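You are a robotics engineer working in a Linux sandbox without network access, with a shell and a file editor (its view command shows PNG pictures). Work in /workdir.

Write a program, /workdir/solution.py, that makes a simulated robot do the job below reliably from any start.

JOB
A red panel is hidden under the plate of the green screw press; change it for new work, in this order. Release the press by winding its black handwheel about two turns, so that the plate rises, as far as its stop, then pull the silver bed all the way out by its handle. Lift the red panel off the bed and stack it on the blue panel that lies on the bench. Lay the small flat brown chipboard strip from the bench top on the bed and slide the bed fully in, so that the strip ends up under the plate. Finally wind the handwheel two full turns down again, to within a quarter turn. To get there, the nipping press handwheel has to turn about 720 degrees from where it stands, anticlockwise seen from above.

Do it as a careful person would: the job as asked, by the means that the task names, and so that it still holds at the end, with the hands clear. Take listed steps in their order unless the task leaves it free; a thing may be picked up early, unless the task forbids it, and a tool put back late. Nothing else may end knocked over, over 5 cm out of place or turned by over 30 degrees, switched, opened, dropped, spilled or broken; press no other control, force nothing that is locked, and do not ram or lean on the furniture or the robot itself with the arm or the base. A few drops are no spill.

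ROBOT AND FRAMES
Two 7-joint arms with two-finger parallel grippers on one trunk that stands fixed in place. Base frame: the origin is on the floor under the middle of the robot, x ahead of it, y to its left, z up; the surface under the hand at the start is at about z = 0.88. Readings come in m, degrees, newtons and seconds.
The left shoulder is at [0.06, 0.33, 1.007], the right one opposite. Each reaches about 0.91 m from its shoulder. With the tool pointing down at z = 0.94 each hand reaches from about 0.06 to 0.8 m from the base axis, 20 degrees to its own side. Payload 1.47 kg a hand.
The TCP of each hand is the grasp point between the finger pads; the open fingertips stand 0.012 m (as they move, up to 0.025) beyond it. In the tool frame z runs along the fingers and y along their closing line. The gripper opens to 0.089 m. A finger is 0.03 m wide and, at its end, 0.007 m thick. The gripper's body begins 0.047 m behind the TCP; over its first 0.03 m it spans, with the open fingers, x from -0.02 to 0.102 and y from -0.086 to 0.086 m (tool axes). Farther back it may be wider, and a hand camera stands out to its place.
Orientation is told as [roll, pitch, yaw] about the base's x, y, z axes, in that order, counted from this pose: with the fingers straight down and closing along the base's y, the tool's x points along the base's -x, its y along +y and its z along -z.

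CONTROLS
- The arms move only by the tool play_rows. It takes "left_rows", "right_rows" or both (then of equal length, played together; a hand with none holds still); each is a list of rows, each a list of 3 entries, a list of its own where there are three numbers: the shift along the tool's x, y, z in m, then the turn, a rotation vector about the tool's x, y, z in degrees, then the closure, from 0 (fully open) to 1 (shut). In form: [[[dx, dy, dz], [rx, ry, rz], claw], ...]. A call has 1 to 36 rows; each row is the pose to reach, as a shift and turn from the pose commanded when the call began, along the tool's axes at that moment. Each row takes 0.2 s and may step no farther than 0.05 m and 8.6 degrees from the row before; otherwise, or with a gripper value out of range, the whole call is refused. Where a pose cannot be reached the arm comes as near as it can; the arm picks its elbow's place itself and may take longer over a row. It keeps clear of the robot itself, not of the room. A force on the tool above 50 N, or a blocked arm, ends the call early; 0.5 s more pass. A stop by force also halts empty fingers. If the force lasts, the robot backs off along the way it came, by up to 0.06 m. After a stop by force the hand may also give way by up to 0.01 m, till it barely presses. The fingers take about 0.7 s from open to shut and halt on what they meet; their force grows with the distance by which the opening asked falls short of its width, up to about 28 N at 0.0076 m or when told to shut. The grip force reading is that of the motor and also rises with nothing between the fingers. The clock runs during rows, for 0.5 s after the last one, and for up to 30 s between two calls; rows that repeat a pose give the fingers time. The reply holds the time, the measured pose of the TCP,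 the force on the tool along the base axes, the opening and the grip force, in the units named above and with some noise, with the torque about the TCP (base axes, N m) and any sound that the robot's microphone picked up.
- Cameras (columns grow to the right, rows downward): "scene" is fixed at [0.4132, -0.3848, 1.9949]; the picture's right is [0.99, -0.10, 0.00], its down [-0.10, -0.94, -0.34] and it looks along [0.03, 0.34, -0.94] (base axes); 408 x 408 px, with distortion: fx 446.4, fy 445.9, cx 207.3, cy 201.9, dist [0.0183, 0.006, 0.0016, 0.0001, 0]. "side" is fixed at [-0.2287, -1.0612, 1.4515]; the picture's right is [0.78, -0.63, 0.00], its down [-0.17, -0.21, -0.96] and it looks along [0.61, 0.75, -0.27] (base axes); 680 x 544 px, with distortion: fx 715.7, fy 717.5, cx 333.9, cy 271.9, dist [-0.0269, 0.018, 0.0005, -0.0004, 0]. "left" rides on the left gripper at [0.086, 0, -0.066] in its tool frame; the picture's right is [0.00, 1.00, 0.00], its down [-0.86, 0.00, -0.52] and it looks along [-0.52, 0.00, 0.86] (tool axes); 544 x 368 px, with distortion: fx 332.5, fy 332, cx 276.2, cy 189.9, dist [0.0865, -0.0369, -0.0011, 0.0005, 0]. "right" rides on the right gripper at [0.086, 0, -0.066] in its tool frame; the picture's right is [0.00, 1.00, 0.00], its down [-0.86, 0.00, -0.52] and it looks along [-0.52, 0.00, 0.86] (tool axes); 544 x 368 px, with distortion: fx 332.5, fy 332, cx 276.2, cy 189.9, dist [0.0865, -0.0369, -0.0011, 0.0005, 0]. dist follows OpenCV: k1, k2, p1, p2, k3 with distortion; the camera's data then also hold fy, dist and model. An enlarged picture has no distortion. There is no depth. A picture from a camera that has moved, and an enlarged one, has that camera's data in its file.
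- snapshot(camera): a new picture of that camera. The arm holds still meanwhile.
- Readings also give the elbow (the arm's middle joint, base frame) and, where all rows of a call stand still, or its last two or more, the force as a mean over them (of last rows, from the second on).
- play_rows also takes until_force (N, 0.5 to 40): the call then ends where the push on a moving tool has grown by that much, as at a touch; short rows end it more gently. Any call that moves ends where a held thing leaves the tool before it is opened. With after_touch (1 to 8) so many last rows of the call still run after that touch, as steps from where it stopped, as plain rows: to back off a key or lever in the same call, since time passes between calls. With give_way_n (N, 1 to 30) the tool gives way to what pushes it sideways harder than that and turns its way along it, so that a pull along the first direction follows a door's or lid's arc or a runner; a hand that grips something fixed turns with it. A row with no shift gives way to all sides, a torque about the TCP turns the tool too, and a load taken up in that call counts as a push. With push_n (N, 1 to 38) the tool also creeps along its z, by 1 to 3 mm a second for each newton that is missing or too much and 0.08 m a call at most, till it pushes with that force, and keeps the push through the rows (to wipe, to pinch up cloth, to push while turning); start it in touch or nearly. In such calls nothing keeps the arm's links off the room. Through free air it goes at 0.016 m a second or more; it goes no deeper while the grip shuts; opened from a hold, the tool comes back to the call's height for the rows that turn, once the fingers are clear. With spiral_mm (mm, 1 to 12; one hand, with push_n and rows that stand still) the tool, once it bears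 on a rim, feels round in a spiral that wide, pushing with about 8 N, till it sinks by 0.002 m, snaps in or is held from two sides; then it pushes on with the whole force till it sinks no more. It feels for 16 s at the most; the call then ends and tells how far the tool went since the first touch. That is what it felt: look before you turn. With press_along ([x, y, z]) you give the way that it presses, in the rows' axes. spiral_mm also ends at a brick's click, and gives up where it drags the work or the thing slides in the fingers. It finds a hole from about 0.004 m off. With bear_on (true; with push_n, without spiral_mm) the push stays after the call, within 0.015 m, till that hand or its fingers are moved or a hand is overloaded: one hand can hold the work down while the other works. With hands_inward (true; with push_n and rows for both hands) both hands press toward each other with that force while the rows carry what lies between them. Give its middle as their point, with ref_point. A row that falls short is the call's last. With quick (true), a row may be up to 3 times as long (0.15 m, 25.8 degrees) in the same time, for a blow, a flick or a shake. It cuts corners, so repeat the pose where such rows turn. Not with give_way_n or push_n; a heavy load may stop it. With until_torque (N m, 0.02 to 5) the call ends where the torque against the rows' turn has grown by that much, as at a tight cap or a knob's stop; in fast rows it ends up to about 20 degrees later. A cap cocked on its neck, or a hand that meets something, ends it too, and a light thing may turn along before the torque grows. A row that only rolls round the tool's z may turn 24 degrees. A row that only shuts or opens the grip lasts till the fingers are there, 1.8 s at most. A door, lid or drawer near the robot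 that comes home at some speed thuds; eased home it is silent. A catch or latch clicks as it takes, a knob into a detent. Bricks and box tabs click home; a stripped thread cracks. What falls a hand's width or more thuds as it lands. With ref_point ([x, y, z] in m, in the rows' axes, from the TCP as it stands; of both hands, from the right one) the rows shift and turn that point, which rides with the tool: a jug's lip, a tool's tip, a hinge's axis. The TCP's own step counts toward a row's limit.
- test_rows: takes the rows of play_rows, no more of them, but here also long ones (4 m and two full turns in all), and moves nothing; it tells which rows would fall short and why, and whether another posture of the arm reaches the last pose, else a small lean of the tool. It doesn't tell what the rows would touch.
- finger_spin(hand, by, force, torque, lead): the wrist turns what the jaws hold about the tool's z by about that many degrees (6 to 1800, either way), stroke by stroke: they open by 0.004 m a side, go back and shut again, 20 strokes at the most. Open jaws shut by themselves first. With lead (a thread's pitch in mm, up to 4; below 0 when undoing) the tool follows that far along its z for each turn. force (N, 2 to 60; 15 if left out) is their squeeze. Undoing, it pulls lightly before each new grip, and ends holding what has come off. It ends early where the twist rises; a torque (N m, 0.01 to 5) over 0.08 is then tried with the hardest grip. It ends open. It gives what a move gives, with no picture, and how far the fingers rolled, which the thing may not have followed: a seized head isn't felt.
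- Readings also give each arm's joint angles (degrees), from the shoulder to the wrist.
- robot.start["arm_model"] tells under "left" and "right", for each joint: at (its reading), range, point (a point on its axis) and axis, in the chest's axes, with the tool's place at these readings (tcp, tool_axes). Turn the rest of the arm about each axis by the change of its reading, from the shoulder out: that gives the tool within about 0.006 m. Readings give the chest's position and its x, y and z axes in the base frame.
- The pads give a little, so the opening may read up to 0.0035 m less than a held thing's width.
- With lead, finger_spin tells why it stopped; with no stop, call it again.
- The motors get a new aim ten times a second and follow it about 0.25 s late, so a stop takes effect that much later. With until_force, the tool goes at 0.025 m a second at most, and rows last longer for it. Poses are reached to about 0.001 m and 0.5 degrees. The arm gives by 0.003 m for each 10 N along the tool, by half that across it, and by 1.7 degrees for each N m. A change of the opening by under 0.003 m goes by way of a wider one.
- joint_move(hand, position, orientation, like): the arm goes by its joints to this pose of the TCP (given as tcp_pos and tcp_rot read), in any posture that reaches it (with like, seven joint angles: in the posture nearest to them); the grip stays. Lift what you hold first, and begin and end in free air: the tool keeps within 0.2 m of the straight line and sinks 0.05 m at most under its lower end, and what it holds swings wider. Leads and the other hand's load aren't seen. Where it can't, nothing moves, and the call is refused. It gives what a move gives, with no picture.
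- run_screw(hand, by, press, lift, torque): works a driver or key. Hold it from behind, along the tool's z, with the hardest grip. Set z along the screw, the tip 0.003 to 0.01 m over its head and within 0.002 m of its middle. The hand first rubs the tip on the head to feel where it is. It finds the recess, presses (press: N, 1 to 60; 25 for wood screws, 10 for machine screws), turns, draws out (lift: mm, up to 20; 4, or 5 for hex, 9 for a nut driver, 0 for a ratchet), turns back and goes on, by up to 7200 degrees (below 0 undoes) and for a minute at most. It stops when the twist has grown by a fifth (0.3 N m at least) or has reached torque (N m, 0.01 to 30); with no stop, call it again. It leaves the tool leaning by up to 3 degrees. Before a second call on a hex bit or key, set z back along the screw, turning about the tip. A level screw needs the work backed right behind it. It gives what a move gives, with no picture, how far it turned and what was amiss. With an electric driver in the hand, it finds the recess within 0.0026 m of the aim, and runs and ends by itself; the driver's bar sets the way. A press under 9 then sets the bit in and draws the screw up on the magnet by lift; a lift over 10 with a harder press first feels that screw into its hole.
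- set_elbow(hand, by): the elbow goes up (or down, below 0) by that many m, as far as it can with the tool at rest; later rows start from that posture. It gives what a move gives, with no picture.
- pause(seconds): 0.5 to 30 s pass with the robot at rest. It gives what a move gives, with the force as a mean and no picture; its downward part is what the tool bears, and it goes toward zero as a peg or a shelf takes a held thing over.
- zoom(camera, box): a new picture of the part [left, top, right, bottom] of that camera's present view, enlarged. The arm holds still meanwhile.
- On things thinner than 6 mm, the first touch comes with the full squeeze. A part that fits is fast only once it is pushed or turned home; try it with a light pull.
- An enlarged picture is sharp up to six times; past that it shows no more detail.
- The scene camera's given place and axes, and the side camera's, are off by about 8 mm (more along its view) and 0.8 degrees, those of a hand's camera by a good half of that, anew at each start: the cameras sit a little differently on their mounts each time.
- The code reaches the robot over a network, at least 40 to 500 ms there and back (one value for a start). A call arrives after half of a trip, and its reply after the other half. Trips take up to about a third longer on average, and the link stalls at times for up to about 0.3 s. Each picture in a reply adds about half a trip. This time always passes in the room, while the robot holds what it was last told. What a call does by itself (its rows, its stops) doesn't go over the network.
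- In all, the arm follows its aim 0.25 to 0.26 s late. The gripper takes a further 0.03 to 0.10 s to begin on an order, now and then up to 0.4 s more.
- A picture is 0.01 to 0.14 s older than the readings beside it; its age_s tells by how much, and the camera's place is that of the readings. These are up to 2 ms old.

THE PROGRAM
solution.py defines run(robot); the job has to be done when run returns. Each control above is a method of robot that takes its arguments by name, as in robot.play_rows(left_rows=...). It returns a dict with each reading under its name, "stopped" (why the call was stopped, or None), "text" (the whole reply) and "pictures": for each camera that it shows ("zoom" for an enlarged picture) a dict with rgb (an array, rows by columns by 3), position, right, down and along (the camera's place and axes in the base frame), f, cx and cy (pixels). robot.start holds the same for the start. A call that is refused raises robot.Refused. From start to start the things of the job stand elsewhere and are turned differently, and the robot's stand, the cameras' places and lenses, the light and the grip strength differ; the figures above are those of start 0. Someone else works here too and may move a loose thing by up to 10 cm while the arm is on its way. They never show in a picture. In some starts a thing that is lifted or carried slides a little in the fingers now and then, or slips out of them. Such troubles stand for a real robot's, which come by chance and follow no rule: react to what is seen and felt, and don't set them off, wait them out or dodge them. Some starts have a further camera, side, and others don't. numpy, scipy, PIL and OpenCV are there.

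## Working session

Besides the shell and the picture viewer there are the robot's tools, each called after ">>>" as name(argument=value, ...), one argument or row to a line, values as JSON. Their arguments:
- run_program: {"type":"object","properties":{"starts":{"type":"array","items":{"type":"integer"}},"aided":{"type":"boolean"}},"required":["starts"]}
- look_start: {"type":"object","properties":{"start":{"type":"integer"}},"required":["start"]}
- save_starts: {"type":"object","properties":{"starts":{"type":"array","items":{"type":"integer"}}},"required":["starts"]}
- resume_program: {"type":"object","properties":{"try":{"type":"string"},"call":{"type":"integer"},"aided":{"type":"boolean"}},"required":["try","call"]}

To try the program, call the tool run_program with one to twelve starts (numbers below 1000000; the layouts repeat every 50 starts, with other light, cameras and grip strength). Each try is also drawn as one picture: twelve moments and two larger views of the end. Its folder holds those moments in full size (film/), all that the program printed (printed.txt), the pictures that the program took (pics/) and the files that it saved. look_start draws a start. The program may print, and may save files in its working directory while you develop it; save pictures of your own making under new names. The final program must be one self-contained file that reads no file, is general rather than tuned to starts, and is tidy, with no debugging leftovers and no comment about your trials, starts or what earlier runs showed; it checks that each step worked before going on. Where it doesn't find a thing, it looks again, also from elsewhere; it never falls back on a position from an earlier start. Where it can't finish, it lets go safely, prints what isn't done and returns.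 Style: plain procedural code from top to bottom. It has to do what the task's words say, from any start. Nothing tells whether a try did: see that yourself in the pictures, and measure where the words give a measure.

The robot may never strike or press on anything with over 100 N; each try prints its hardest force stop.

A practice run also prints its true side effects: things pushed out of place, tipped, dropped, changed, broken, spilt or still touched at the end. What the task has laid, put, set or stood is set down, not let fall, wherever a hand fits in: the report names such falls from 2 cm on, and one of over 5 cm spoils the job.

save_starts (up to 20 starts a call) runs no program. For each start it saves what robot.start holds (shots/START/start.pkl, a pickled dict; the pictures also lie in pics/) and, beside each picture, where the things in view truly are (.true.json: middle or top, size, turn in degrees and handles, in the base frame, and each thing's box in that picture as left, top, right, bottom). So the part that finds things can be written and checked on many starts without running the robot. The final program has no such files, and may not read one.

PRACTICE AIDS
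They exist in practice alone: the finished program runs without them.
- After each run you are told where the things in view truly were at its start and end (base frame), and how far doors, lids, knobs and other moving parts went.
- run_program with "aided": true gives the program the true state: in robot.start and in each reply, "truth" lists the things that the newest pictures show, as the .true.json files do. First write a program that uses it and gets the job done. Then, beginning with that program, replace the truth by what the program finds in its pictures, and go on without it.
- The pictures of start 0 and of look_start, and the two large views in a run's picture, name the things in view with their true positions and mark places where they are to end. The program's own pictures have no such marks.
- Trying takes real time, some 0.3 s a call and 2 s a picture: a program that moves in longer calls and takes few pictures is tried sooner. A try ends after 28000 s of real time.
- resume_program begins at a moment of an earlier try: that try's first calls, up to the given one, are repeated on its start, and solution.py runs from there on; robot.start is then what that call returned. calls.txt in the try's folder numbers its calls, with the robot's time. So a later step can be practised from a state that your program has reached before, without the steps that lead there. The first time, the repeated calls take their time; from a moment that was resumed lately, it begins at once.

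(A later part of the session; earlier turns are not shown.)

>>> run_program(
  starts=[40,41,42,43,44,45,46,47,48,49],
)

```text
start 40: the program ran to its end; ended at 603 s after 208 calls; force stops 0; side effects: none; picture: runs/037_start40/film.png
truly, at the start (base frame, m): nipping press handwheel middle [0.733, 0.02, 1.146], turned to 719.6 degrees (shut 0.0, open 1080.0); nipping press bed middle [0.707, 0.02, 0.917], slid to 0.0 (shut 0.0, open 0.15); paper-faced lid panel middle [0.361, -0.291, 0.885], turned -163.0 degrees; chipboard offcut middle [0.379, 0.268, 0.882], turned -28.0 degrees
truly, at the end (base frame, m): nipping press handwheel middle [0.733, 0.019, 1.146], turned to 716.4 degrees (shut 0.0, open 1080.0); nipping press bed middle [0.707, 0.02, 0.917], slid to -0.0 (shut 0.0, open 0.15); paper-faced lid panel middle [0.363, -0.292, 0.895], turned -163.0 degrees; paper-faced lid panel middle [0.361, -0.291, 0.885], turned -163.0 degrees; chipboard offcut middle [0.748, 0.02, 0.925], turned 0.0 degrees; foil press switch middle [0.683, 0.385, 1.108], turned to -8.0 degrees (shut -8.0, open 8.0); foil press dial middle [0.678, 0.462, 1.108], turned to -60.0 degrees (shut -60.0, open 60.0); foil press lever middle [0.78, 0.333, 1.26], turned to -0.0 degrees (shut 0.0, open 60.0); sanding block middle [0.62, -0.42, 0.895], turned 0.0 degrees; hot foil head middle [0.745, 0.424, 1.008], slid to -0.0 (shut 0.0, open 0.04); paste brush middle [0.68, -0.335, 0.888], turned 0.0 degrees; foil press bed middle [0.707, 0.43, 0.917], slid to 0.0 (shut 0.0, open 0.15); empty tape core middle [0.595, -0.53, 0.889], turned -90.0 degrees
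truly, parts that move: nipping press handwheel turns from 0 (shut) to 1080 (open) degrees: 719.6 at the start, -0 to 719.6 on the way, 716.4 at the end; nipping press bed slides from 0 (shut) to 150 (open) mm: 0 at the start, 0 to 150 on the way, -0 at the end; foil press switch turns from -8 (shut) to 8 (open) degrees: -8 at the start, -8 to -8 on the way, -8 at the end; foil press dial turns from -60 (shut) to 60 (open) degrees: -60 at the start, -60 to -60 on the way, -60 at the end; foil press lever turns from 0 (shut) to 60 (open) degrees: -0 at the start, -0 to -0 on the way, -0 at the end; hot foil head slides from 0 (shut) to 40 (open) mm: -0 at the start, -0 to -0 on the way, -0 at the end; foil press bed slides from 0 (shut) to 150 (open) mm: 0 at the start, 0 to 0 on the way, 0 at the end; nipping press platen slides from 0 (shut) to 27 (open) mm: 18 at the start, 0 to 18 on the way, 17.9 at the end
The job is done.

start 41: the program ran to its end; ended at 636 s after 265 calls; force stops 0; side effects: none; picture: runs/037_start41/film.png
truly, at the start (base frame, m): nipping press handwheel middle [0.733, -0.03, 1.146], turned to 719.6 degrees (shut 0.0, open 1080.0); nipping press bed middle [0.707, -0.03, 0.917], slid to 0.0 (shut 0.0, open 0.15); paper-faced lid panel middle [0.372, -0.142, 0.885], turned -148.0 degrees; chipboard offcut middle [0.383, 0.264, 0.882], turned 174.0 degrees
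truly, at the end (base frame, m): nipping press handwheel middle [0.733, -0.03, 1.146], turned to 718.8 degrees (shut 0.0, open 1080.0); nipping press bed middle [0.707, -0.03, 0.917], slid to 0.0 (shut 0.0, open 0.15); paper-faced lid panel middle [0.372, -0.143, 0.895], turned -148.0 degrees; paper-faced lid panel middle [0.373, -0.144, 0.885], turned -148.0 degrees; chipboard offcut middle [0.746, -0.03, 0.925], turned 179.0 degrees; foil press switch middle [0.683, 0.335, 1.108], turned to -8.0 degrees (shut -8.0, open 8.0); foil press dial middle [0.678, 0.412, 1.108], turned to -60.0 degrees (shut -60.0, open 60.0); foil press lever middle [0.78, 0.283, 1.26], turned to -0.0 degrees (shut 0.0, open 60.0); paper-faced lid panel middle [0.596, 0.19, 0.885], turned 0.0 degrees; hot foil head middle [0.745, 0.374, 1.008], slid to -0.0 (shut 0.0, open 0.04); sanding block middle [0.62, -0.47, 0.895], turned 0.0 degrees; foil press bed middle [0.707, 0.38, 0.917], slid to 0.0 (shut 0.0, open 0.15); paste brush middle [0.68, -0.385, 0.888], turned 0.0 degrees
truly, parts that move: nipping press handwheel turns from 0 (shut) to 1080 (open) degrees: 719.6 at the start, 0 to 719.6 on the way, 718.8 at the end; nipping press bed slides from 0 (shut) to 150 (open) mm: 0 at the start, 0 to 150 on the way, 0 at the end; foil press switch turns from -8 (shut) to 8 (open) degrees: -8 at the start, -8 to -8 on the way, -8 at the end; foil press dial turns from -60 (shut) to 60 (open) degrees: -60 at the start, -60 to -60 on the way, -60 at the end; foil press lever turns from 0 (shut) to 60 (open) degrees: -0 at the start, -0 to -0 on the way, -0 at the end; hot foil head slides from 0 (shut) to 40 (open) mm: -0 at the start, -0 to -0 on the way, -0 at the end; foil press bed slides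 from 0 (shut) to 150 (open) mm: 0 at the start, 0 to 0 on the way, 0 at the end; nipping press platen slides from 0 (shut) to 27 (open) mm: 18 at the start, 0 to 18 on the way, 18 at the end
The job is done.

start 42: the program ran to its end; ended at 549 s after 231 calls; force stops 0; side effects: none; picture: runs/037_start42/film.png
truly, at the start (base frame, m): nipping press handwheel middle [0.733, 0.02, 1.146], turned to 719.6 degrees (shut 0.0, open 1080.0); nipping press bed middle [0.707, 0.02, 0.917], slid to 0.0 (shut 0.0, open 0.15); paper-faced lid panel middle [0.745, 0.02, 0.927], turned -90.0 degrees; paper-faced lid panel middle [0.45, 0.032, 0.885], turned -61.0 degrees; chipboard offcut middle [0.274, 0.106, 0.882], turned 154.0 degrees
truly, at the end (base frame, m): nipping press handwheel middle [0.733, 0.02, 1.146], turned to 719.5 degrees (shut 0.0, open 1080.0); nipping press bed middle [0.707, 0.02, 0.917], slid to 0.0 (shut 0.0, open 0.15); paper-faced lid panel middle [0.448, 0.033, 0.895], turned -61.0 degrees; paper-faced lid panel middle [0.45, 0.032, 0.885], turned -61.0 degrees; chipboard offcut middle [0.745, 0.018, 0.925], turned -180.0 degrees; foil press switch middle [0.683, 0.385, 1.108], turned to -8.0 degrees (shut -8.0, open 8.0); foil press dial middle [0.678, 0.462, 1.108], turned to -60.0 degrees (shut -60.0, open 60.0); foil press lever middle [0.78, 0.333, 1.26], turned to -0.0 degrees (shut 0.0, open 60.0); paper-faced lid panel middle [0.612, 0.24, 0.885], turned 0.0 degrees; sanding block middle [0.62, -0.42, 0.895], turned 0.0 degrees; hot foil head middle [0.745, 0.424, 1.008], slid to -0.0 (shut 0.0, open 0.04); paste brush middle [0.68, -0.335, 0.888], turned 0.0 degrees; foil press bed middle [0.707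, 0.43, 0.917], slid to 0.0 (shut 0.0, open 0.15); empty tape core middle [0.595, -0.53, 0.889], turned -90.0 degrees
truly, parts that move: nipping press handwheel turns from 0 (shut) to 1080 (open) degrees: 719.6 at the start, -0 to 719.6 on the way, 719.5 at the end; nipping press bed slides from 0 (shut) to 150 (open) mm: 0 at the start, 0 to 150 on the way, 0 at the end; foil press switch turns from -8 (shut) to 8 (open) degrees: -8 at the start, -8 to -8 on the way, -8 at the end; foil press dial turns from -60 (shut) to 60 (open) degrees: -60 at the start, -60 to -60 on the way, -60 at the end; foil press lever turns from 0 (shut) to 60 (open) degrees: -0 at the start, -0 to -0 on the way, -0 at the end; hot foil head slides from 0 (shut) to 40 (open) mm: -0 at the start, -0 to -0 on the way, -0 at the end; foil press bed slides from 0 (shut) to 150 (open) mm: 0 at the start, 0 to 0 on the way, 0 at the end; nipping press platen slides from 0 (shut) to 27 (open) mm: 18 at the start, 0 to 18 on the way, 18 at the end
The job is done.

start 43: the program ran to its end; ended at 607 s after 257 calls; force stops 0; side effects: none; picture: runs/037_start43/film.png
truly, at the start (base frame, m): nipping press handwheel middle [0.733, 0.07, 1.146], turned to 719.6 degrees (shut 0.0, open 1080.0); nipping press bed middle [0.707, 0.07, 0.917], slid to 0.0 (shut 0.0, open 0.15); paper-faced lid panel middle [0.745, 0.07, 0.927], turned -90.0 degrees; paper-faced lid panel middle [0.468, 0.051, 0.885], turned -100.0 degrees; chipboard offcut middle [0.475, 0.213, 0.882], turned -68.0 degrees
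truly, at the end (base frame, m): nipping press handwheel middle [0.733, 0.069, 1.146], turned to 718.0 degrees (shut 0.0, open 1080.0); nipping press bed middle [0.707, 0.07, 0.917], slid to -0.0 (shut 0.0, open 0.15); paper-faced lid panel middle [0.469, 0.052, 0.895], turned -100.0 degrees; paper-faced lid panel middle [0.468, 0.051, 0.885], turned -100.0 degrees; chipboard offcut middle [0.746, 0.069, 0.925], turned 0.0 degrees; foil press switch middle [0.683, 0.435, 1.108], turned to -8.0 degrees (shut -8.0, open 8.0); foil press dial middle [0.678, 0.512, 1.108], turned to -60.0 degrees (shut -60.0, open 60.0); foil press lever middle [0.78, 0.383, 1.26], turned to -0.0 degrees (shut 0.0, open 60.0); sanding block middle [0.62, -0.37, 0.895], turned 0.0 degrees; empty tape core middle [0.595, -0.48, 0.889], turned -90.0 degrees; hot foil head middle [0.745, 0.474, 1.008], slid to -0.0 (shut 0.0, open 0.04); paste brush middle [0.68, -0.285, 0.888], turned 0.0 degrees; paper-faced lid panel middle [0.715, 0.29, 0.885], turned 0.0 degrees
truly, parts that move: nipping press handwheel turns from 0 (shut) to 1080 (open) degrees: 719.6 at the start, -0 to 719.6 on the way, 718 at the end; nipping press bed slides from 0 (shut) to 150 (open) mm: 0 at the start, 0 to 150 on the way, -0 at the end; foil press switch turns from -8 (shut) to 8 (open) degrees: -8 at the start, -8 to -8 on the way, -8 at the end; foil press dial turns from -60 (shut) to 60 (open) degrees: -60 at the start, -60 to -60 on the way, -60 at the end; foil press lever turns from 0 (shut) to 60 (open) degrees: -0 at the start, -0 to -0 on the way, -0 at the end; hot foil head slides from 0 (shut) to 40 (open) mm: -0 at the start, -0 to -0 on the way, -0 at the end; nipping press platen slides from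 0 (shut) to 27 (open) mm: 18 at the start, 0 to 18 on the way, 18 at the end; panels drawer slides from 0 (shut) to 340 (open) mm: 0 at the start, 0 to 0 on the way, 0 at the end
The job is done.

start 44: the program ran to its end; ended at 525 s after 228 calls; force stops 0; side effects: none; picture: runs/037_start44/film.png
truly, at the start (base frame, m): nipping press handwheel middle [0.733, 0.07, 1.146], turned to 719.6 degrees (shut 0.0, open 1080.0); nipping press bed middle [0.707, 0.07, 0.917], slid to 0.0 (shut 0.0, open 0.15); paper-faced lid panel middle [0.745, 0.07, 0.927], turned -90.0 degrees; paper-faced lid panel middle [0.414, -0.262, 0.885], turned 157.0 degrees; chipboard offcut middle [0.319, 0.125, 0.882], turned -4.0 degrees
truly, at the end (base frame, m): nipping press handwheel middle [0.733, 0.069, 1.146], turned to 716.4 degrees (shut 0.0, open 1080.0); nipping press bed middle [0.707, 0.07, 0.917], slid to 0.0 (shut 0.0, open 0.15); paper-faced lid panel middle [0.416, -0.263, 0.895], turned -24.0 degrees; paper-faced lid panel middle [0.414, -0.262, 0.885], turned 157.0 degrees; chipboard offcut middle [0.747, 0.07, 0.925], turned 0.0 degrees; foil press switch middle [0.683, 0.435, 1.108], turned to -8.0 degrees (shut -8.0, open 8.0); foil press dial middle [0.678, 0.512, 1.108], turned to -60.0 degrees (shut -60.0, open 60.0); paper-faced lid panel middle [0.57, 0.29, 0.885], turned 0.0 degrees; foil press lever middle [0.78, 0.383, 1.26], turned to -0.0 degrees (shut 0.0, open 60.0); sanding block middle [0.62, -0.37, 0.895], turned 0.0 degrees; empty tape core middle [0.595, -0.48, 0.889], turned -90.0 degrees; hot foil head middle [0.745, 0.474, 1.008], slid to -0.0 (shut 0.0, open 0.04); paste brush middle [0.68, -0.285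, 0.888], turned 0.0 degrees
truly, parts that move: nipping press handwheel turns from 0 (shut) to 1080 (open) degrees: 719.6 at the start, -0 to 719.6 on the way, 716.4 at the end; nipping press bed slides from 0 (shut) to 150 (open) mm: 0 at the start, 0 to 150 on the way, 0 at the end; foil press switch turns from -8 (shut) to 8 (open) degrees: -8 at the start, -8 to -8 on the way, -8 at the end; foil press dial turns from -60 (shut) to 60 (open) degrees: -60 at the start, -60 to -60 on the way, -60 at the end; foil press lever turns from 0 (shut) to 60 (open) degrees: -0 at the start, -0 to -0 on the way, -0 at the end; hot foil head slides from 0 (shut) to 40 (open) mm: -0 at the start, -0 to -0 on the way, -0 at the end; nipping press platen slides from 0 (shut) to 27 (open) mm: 18 at the start, 0 to 18 on the way, 17.9 at the end; panels drawer slides from 0 (shut) to 340 (open) mm: 0 at the start, 0 to 0 on the way, 0 at the end
The job is done.

start 45: the program ran to its end; ended at 579 s after 245 calls; force stops 0; side effects: none; picture: runs/037_start45/film.png
truly, at the start (base frame, m): nipping press handwheel middle [0.733, 0.02, 1.146], turned to 719.6 degrees (shut 0.0, open 1080.0); nipping press bed middle [0.707, 0.02, 0.917], slid to 0.0 (shut 0.0, open 0.15); paper-faced lid panel middle [0.745, 0.02, 0.927], turned -90.0 degrees; paper-faced lid panel middle [0.36, 0.012, 0.885], turned 133.0 degrees; chipboard offcut middle [0.52, 0.165, 0.882], turned 163.0 degrees
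truly, at the end (base frame, m): nipping press handwheel middle [0.733, 0.02, 1.146], turned to 718.9 degrees (shut 0.0, open 1080.0); nipping press bed middle [0.707, 0.02, 0.917], slid to 0.0 (shut 0.0, open 0.15); paper-faced lid panel middle [0.361, 0.009, 0.895], turned -47.0 degrees; paper-faced lid panel middle [0.36, 0.012, 0.885], turned 133.0 degrees; chipboard offcut middle [0.746, 0.018, 0.925], turned -180.0 degrees; foil press switch middle [0.683, 0.385, 1.108], turned to -8.0 degrees (shut -8.0, open 8.0); foil press dial middle [0.678, 0.462, 1.108], turned to -60.0 degrees (shut -60.0, open 60.0); foil press lever middle [0.78, 0.333, 1.26], turned to -0.0 degrees (shut 0.0, open 60.0); sanding block middle [0.62, -0.42, 0.895], turned 0.0 degrees; hot foil head middle [0.745, 0.424, 1.008], slid to -0.0 (shut 0.0, open 0.04); paste brush middle [0.68, -0.335, 0.888], turned 0.0 degrees; paper-faced lid panel middle [0.687, 0.24, 0.885], turned 0.0 degrees; foil press bed middle [0.707, 0.43, 0.917], slid to 0.0 (shut 0.0, open 0.15); empty tape core middle [0.595, -0.53, 0.889], turned -90.0 degrees
truly, parts that move: nipping press handwheel turns from 0 (shut) to 1080 (open) degrees: 719.6 at the start, -0 to 719.6 on the way, 718.9 at the end; nipping press bed slides from 0 (shut) to 150 (open) mm: 0 at the start, 0 to 150 on the way, 0 at the end; foil press switch turns from -8 (shut) to 8 (open) degrees: -8 at the start, -8 to -8 on the way, -8 at the end; foil press dial turns from -60 (shut) to 60 (open) degrees: -60 at the start, -60 to -60 on the way, -60 at the end; foil press lever turns from 0 (shut) to 60 (open) degrees: -0 at the start, -0 to -0 on the way, -0 at the end; hot foil head slides from 0 (shut) to 40 (open) mm: -0 at the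 start, -0 to -0 on the way, -0 at the end; foil press bed slides from 0 (shut) to 150 (open) mm: 0 at the start, 0 to 0 on the way, 0 at the end; nipping press platen slides from 0 (shut) to 27 (open) mm: 18 at the start, 0 to 18 on the way, 18 at the end
The job is done.

start 46: the program ran to its end; ended at 530 s after 240 calls; force stops 0; side effects: none; picture: runs/037_start46/film.png
truly, at the start (base frame, m): nipping press handwheel middle [0.733, 0.07, 1.146], turned to 719.6 degrees (shut 0.0, open 1080.0); nipping press bed middle [0.707, 0.07, 0.917], slid to 0.0 (shut 0.0, open 0.15); paper-faced lid panel middle [0.477, -0.009, 0.885], turned -56.0 degrees; chipboard offcut middle [0.29, 0.342, 0.882], turned -49.0 degrees
truly, at the end (base frame, m): nipping press handwheel middle [0.733, 0.07, 1.146], turned to 720.3 degrees (shut 0.0, open 1080.0); nipping press bed middle [0.707, 0.07, 0.917], slid to -0.0 (shut 0.0, open 0.15); paper-faced lid panel middle [0.477, -0.009, 0.895], turned -56.0 degrees; paper-faced lid panel middle [0.477, -0.009, 0.885], turned -56.0 degrees; chipboard offcut middle [0.749, 0.068, 0.925], turned 0.0 degrees; foil press switch middle [0.683, 0.435, 1.108], turned to -8.0 degrees (shut -8.0, open 8.0); foil press dial middle [0.678, 0.512, 1.108], turned to -60.0 degrees (shut -60.0, open 60.0); foil press lever middle [0.78, 0.383, 1.26], turned to -0.0 degrees (shut 0.0, open 60.0); sanding block middle [0.62, -0.37, 0.895], turned 0.0 degrees; paper-faced lid panel middle [0.621, 0.29, 0.885], turned 0.0 degrees; empty tape core middle [0.595, -0.48, 0.889], turned -90.0 degrees; hot foil head middle [0.745, 0.474, 1.008], slid to -0.0 (shut 0.0, open 0.04); paste brush middle [0.68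, -0.285, 0.888], turned 0.0 degrees
truly, parts that move: nipping press handwheel turns from 0 (shut) to 1080 (open) degrees: 719.6 at the start, -0 to 720.3 on the way, 720.3 at the end; nipping press bed slides from 0 (shut) to 150 (open) mm: 0 at the start, 0 to 150 on the way, -0 at the end; foil press switch turns from -8 (shut) to 8 (open) degrees: -8 at the start, -8 to -8 on the way, -8 at the end; foil press dial turns from -60 (shut) to 60 (open) degrees: -60 at the start, -60 to -60 on the way, -60 at the end; foil press lever turns from 0 (shut) to 60 (open) degrees: -0 at the start, -0 to -0 on the way, -0 at the end; hot foil head slides from 0 (shut) to 40 (open) mm: -0 at the start, -0 to -0 on the way, -0 at the end; nipping press platen slides from 0 (shut) to 27 (open) mm: 18 at the start, 0 to 18 on the way, 18 at the end; panels drawer slides from 0 (shut) to 340 (open) mm: 0 at the start, 0 to 0 on the way, 0 at the end
The job is done.

start 47: the program ran to its end; ended at 591 s after 210 calls; force stops 0; side effects: none; picture: runs/037_start47/film.png
truly, at the start (base frame, m): nipping press handwheel middle [0.783, -0.03, 1.146], turned to 719.6 degrees (shut 0.0, open 1080.0); nipping press bed middle [0.757, -0.03, 0.917], slid to 0.0 (shut 0.0, open 0.15); paper-faced lid panel middle [0.457, -0.423, 0.885], turned -19.0 degrees; chipboard offcut middle [0.422, 0.089, 0.882], turned 169.0 degrees
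truly, at the end (base frame, m): nipping press handwheel middle [0.783, -0.03, 1.146], turned to 720.2 degrees (shut 0.0, open 1080.0); nipping press bed middle [0.757, -0.03, 0.917], slid to 0.0 (shut 0.0, open 0.15); paper-faced lid panel middle [0.458, -0.423, 0.895], turned 176.0 degrees; paper-faced lid panel middle [0.457, -0.423, 0.885], turned -18.0 degrees; chipboard offcut middle [0.797, -0.03, 0.925], turned -180.0 degrees; foil press switch middle [0.733, 0.335, 1.108], turned to -8.0 degrees (shut -8.0, open 8.0); foil press dial middle [0.728, 0.412, 1.108], turned to -60.0 degrees (shut -60.0, open 60.0); foil press lever middle [0.83, 0.283, 1.26], turned to -0.0 degrees (shut 0.0, open 60.0); paper-faced lid panel middle [0.647, 0.19, 0.885], turned 0.0 degrees; hot foil head middle [0.795, 0.374, 1.008], slid to -0.0 (shut 0.0, open 0.04); sanding block middle [0.67, -0.47, 0.895], turned 0.0 degrees
truly, parts that move: nipping press handwheel turns from 0 (shut) to 1080 (open) degrees: 719.6 at the start, -0 to 720.2 on the way, 720.2 at the end; nipping press bed slides from 0 (shut) to 150 (open) mm: 0 at the start, 0 to 150 on the way, 0 at the end; foil press switch turns from -8 (shut) to 8 (open) degrees: -8 at the start, -8 to -8 on the way, -8 at the end; foil press dial turns from -60 (shut) to 60 (open) degrees: -60 at the start, -60 to -60 on the way, -60 at the end; foil press lever turns from 0 (shut) to 60 (open) degrees: -0 at the start, -0 to -0 on the way, -0 at the end; hot foil head slides from 0 (shut) to 40 (open) mm: -0 at the start, -0 to -0 on the way, -0 at the end; panels drawer slides from 0 (shut) to 340 (open) mm: 0 at the start, 0 to 0 on the way, 0 at the end; nipping press platen slides from 0 (shut) to 27 (open) mm: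 18 at the start, 0 to 18 on the way, 18 at the end
The job is done.

start 48: the program ran to its end; ended at 553 s after 249 calls; force stops 0; side effects: none; picture: runs/037_start48/film.png
truly, at the start (base frame, m): nipping press handwheel middle [0.733, 0.02, 1.146], turned to 719.6 degrees (shut 0.0, open 1080.0); nipping press bed middle [0.707, 0.02, 0.917], slid to 0.0 (shut 0.0, open 0.15); paper-faced lid panel middle [0.745, 0.02, 0.927], turned -90.0 degrees; paper-faced lid panel middle [0.5, -0.087, 0.885], turned 72.0 degrees; chipboard offcut middle [0.313, 0.123, 0.882], turned -57.0 degrees
truly, at the end (base frame, m): nipping press handwheel middle [0.733, 0.02, 1.146], turned to 719.0 degrees (shut 0.0, open 1080.0); nipping press bed middle [0.707, 0.02, 0.917], slid to 0.0 (shut 0.0, open 0.15); paper-faced lid panel middle [0.499, -0.087, 0.895], turned -93.0 degrees; paper-faced lid panel middle [0.5, -0.087, 0.885], turned 72.0 degrees; chipboard offcut middle [0.747, 0.02, 0.925], turned 0.0 degrees; foil press switch middle [0.683, 0.385, 1.108], turned to -8.0 degrees (shut -8.0, open 8.0); foil press dial middle [0.678, 0.462, 1.108], turned to -60.0 degrees (shut -60.0, open 60.0); foil press lever middle [0.78, 0.333, 1.26], turned to -0.0 degrees (shut 0.0, open 60.0); paper-faced lid panel middle [0.561, 0.24, 0.885], turned 0.0 degrees; sanding block middle [0.62, -0.42, 0.895], turned 0.0 degrees; hot foil head middle [0.745, 0.424, 1.008], slid to -0.0 (shut 0.0, open 0.04); paste brush middle [0.68, -0.335, 0.888], turned 0.0 degrees; foil press bed middle [0.707, 0.43, 0.917], slid to 0.0 (shut 0.0, open 0.15); empty tape core middle [0.595, -0.53, 0.889], turned -90.0 degrees
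truly, parts that move: nipping press handwheel turns from 0 (shut) to 1080 (open) degrees: 719.6 at the start, -0 to 719.6 on the way, 719 at the end; nipping press bed slides from 0 (shut) to 150 (open) mm: 0 at the start, 0 to 150 on the way, 0 at the end; foil press switch turns from -8 (shut) to 8 (open) degrees: -8 at the start, -8 to -8 on the way, -8 at the end; foil press dial turns from -60 (shut) to 60 (open) degrees: -60 at the start, -60 to -60 on the way, -60 at the end; foil press lever turns from 0 (shut) to 60 (open) degrees: -0 at the start, -0 to -0 on the way, -0 at the end; hot foil head slides from 0 (shut) to 40 (open) mm: -0 at the start, -0 to -0 on the way, -0 at the end; foil press bed slides from 0 (shut) to 150 (open) mm: 0 at the start, 0 to 0 on the way, 0 at the end; nipping press platen slides from 0 (shut) to 27 (open) mm: 18 at the start, 0 to 18 on the way, 18 at the end
The job is done.

start 49: the program ran to its end; ended at 552 s after 223 calls; force stops 0; side effects: none; picture: runs/037_start49/film.png
truly, at the start (base frame, m): nipping press handwheel middle [0.733, 0.02, 1.146], turned to 719.6 degrees (shut 0.0, open 1080.0); nipping press bed middle [0.707, 0.02, 0.917], slid to 0.0 (shut 0.0, open 0.15); paper-faced lid panel middle [0.313, 0.031, 0.885], turned -78.0 degrees; chipboard offcut middle [0.292, 0.326, 0.882], turned 128.0 degrees
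truly, at the end (base frame, m): nipping press handwheel middle [0.733, 0.02, 1.146], turned to 720.0 degrees (shut 0.0, open 1080.0); nipping press bed middle [0.707, 0.02, 0.917], slid to 0.0 (shut 0.0, open 0.15); paper-faced lid panel middle [0.312, 0.03, 0.895], turned -78.0 degrees; paper-faced lid panel middle [0.313, 0.031, 0.885], turned -78.0 degrees; chipboard offcut middle [0.746, 0.02, 0.925], turned -180.0 degrees; foil press switch middle [0.683, 0.385, 1.108], turned to -8.0 degrees (shut -8.0, open 8.0); foil press dial middle [0.678, 0.462, 1.108], turned to -60.0 degrees (shut -60.0, open 60.0); foil press lever middle [0.78, 0.333, 1.26], turned to -0.0 degrees (shut 0.0, open 60.0); paper-faced lid panel middle [0.572, 0.24, 0.885], turned 0.0 degrees; sanding block middle [0.62, -0.42, 0.895], turned 0.0 degrees; hot foil head middle [0.745, 0.424, 1.008], slid to -0.0 (shut 0.0, open 0.04); paste brush middle [0.68, -0.335, 0.888], turned 0.0 degrees; foil press bed middle [0.707, 0.43, 0.917], slid to 0.0 (shut 0.0, open 0.15); empty tape core middle [0.595, -0.53, 0.889], turned -90.0 degrees
truly, parts that move: nipping press handwheel turns from 0 (shut) to 1080 (open) degrees: 719.6 at the start, -0 to 720 on the way, 720 at the end; nipping press bed slides from 0 (shut) to 150 (open) mm: 0 at the start, 0 to 150 on the way, 0 at the end; foil press switch turns from -8 (shut) to 8 (open) degrees: -8 at the start, -8 to -8 on the way, -8 at the end; foil press dial turns from -60 (shut) to 60 (open) degrees: -60 at the start, -60 to -60 on the way, -60 at the end; foil press lever turns from 0 (shut) to 60 (open) degrees: -0 at the start, -0 to -0 on the way, -0 at the end; hot foil head slides from 0 (shut) to 40 (open) mm: -0 at the start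, -0 to -0 on the way, -0 at the end; foil press bed slides from 0 (shut) to 150 (open) mm: 0 at the start, 0 to 0 on the way, 0 at the end; nipping press platen slides from 0 (shut) to 27 (open) mm: 18 at the start, 0 to 18 on the way, 18 at the end
The job is done.
```

View /workdir/runs/037_start47/film.png

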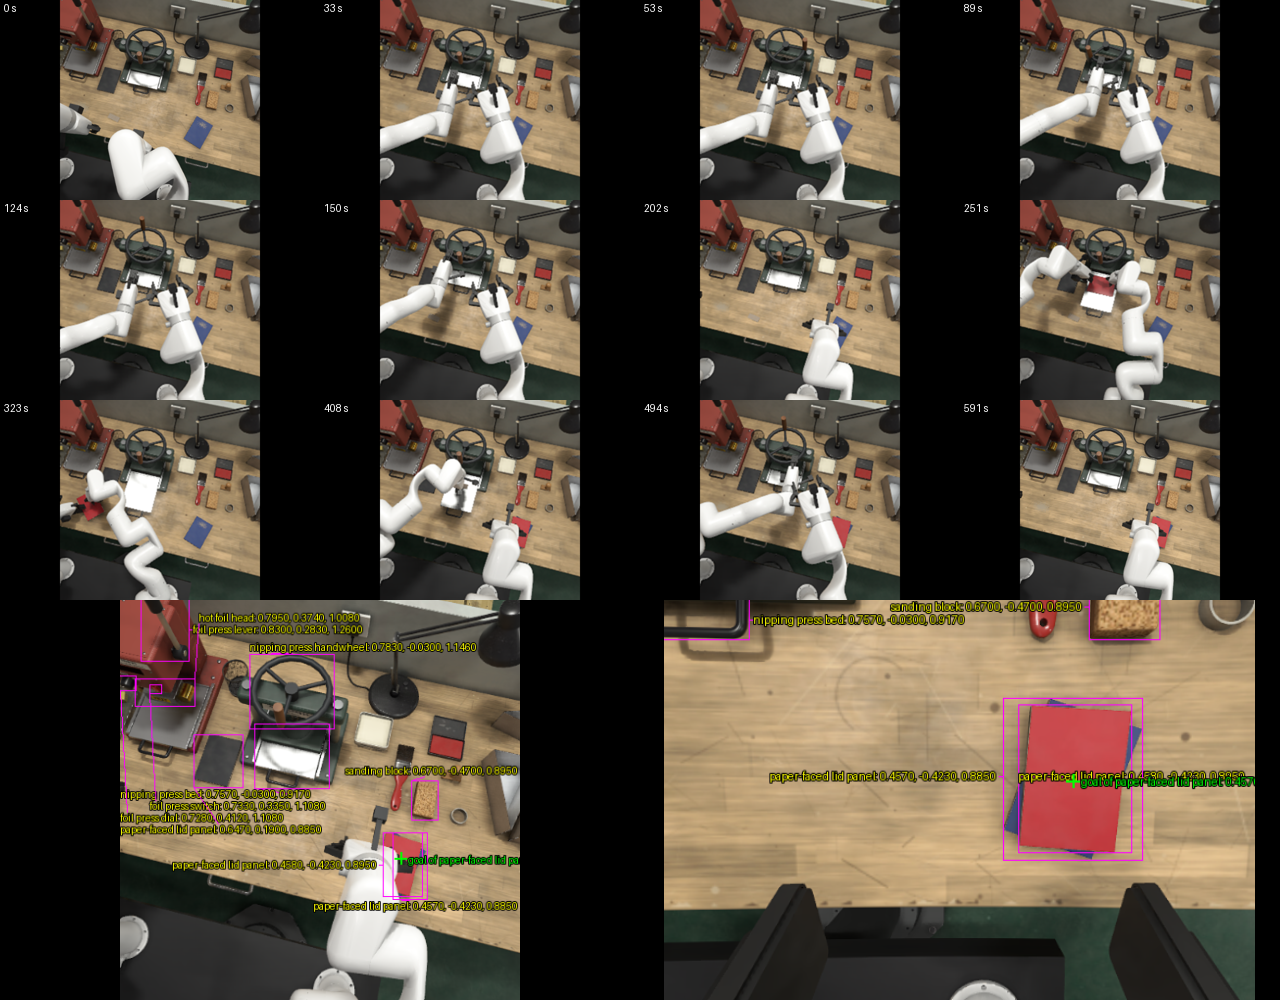

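View /workdir/runs/037_start48/film.png

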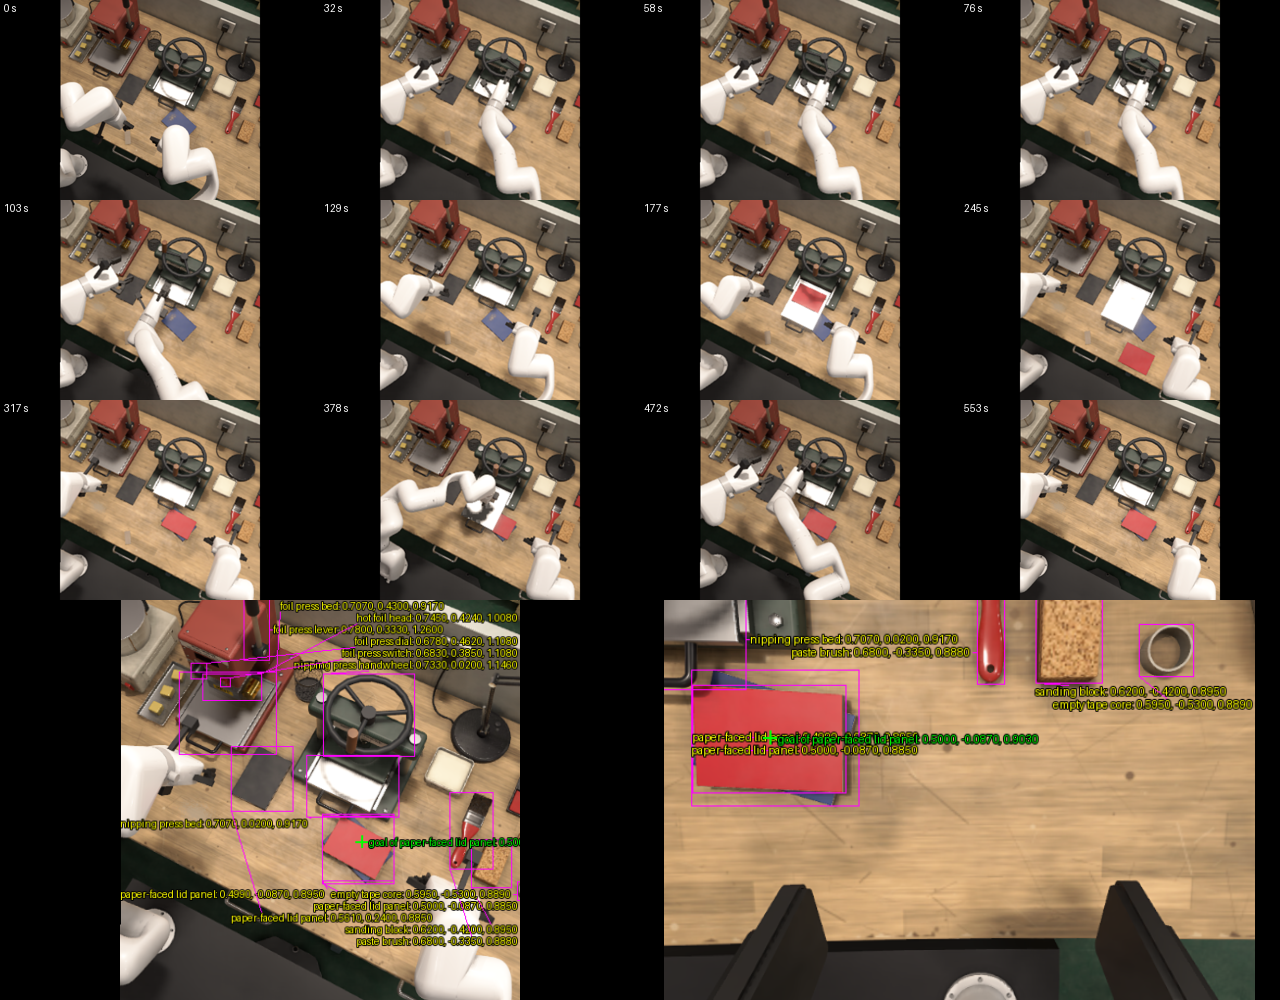

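```bash
cd /workdir && wc -l p[0-9]_*.py && for s in 30 31 32 33 34 35 36 37 38 39; do echo -n "036 $s: "; wc -l < runs/036_start$s/calls.txt; done
```

```text
  228 p1_motion.py
  152 p2_camera.py
  253 p3_find.py
  234 p4_press.py
   97 p5_room.py
  230 p6_panel.py
  265 p7_strip.py
   74 p8_run.py
 1533 total
036 30: 276
036 31: 240
036 32: 214
036 33: 230
036 34: 292
036 35: 252
036 36: 265
036 37: 312
036 38: 208
036 39: 243
```

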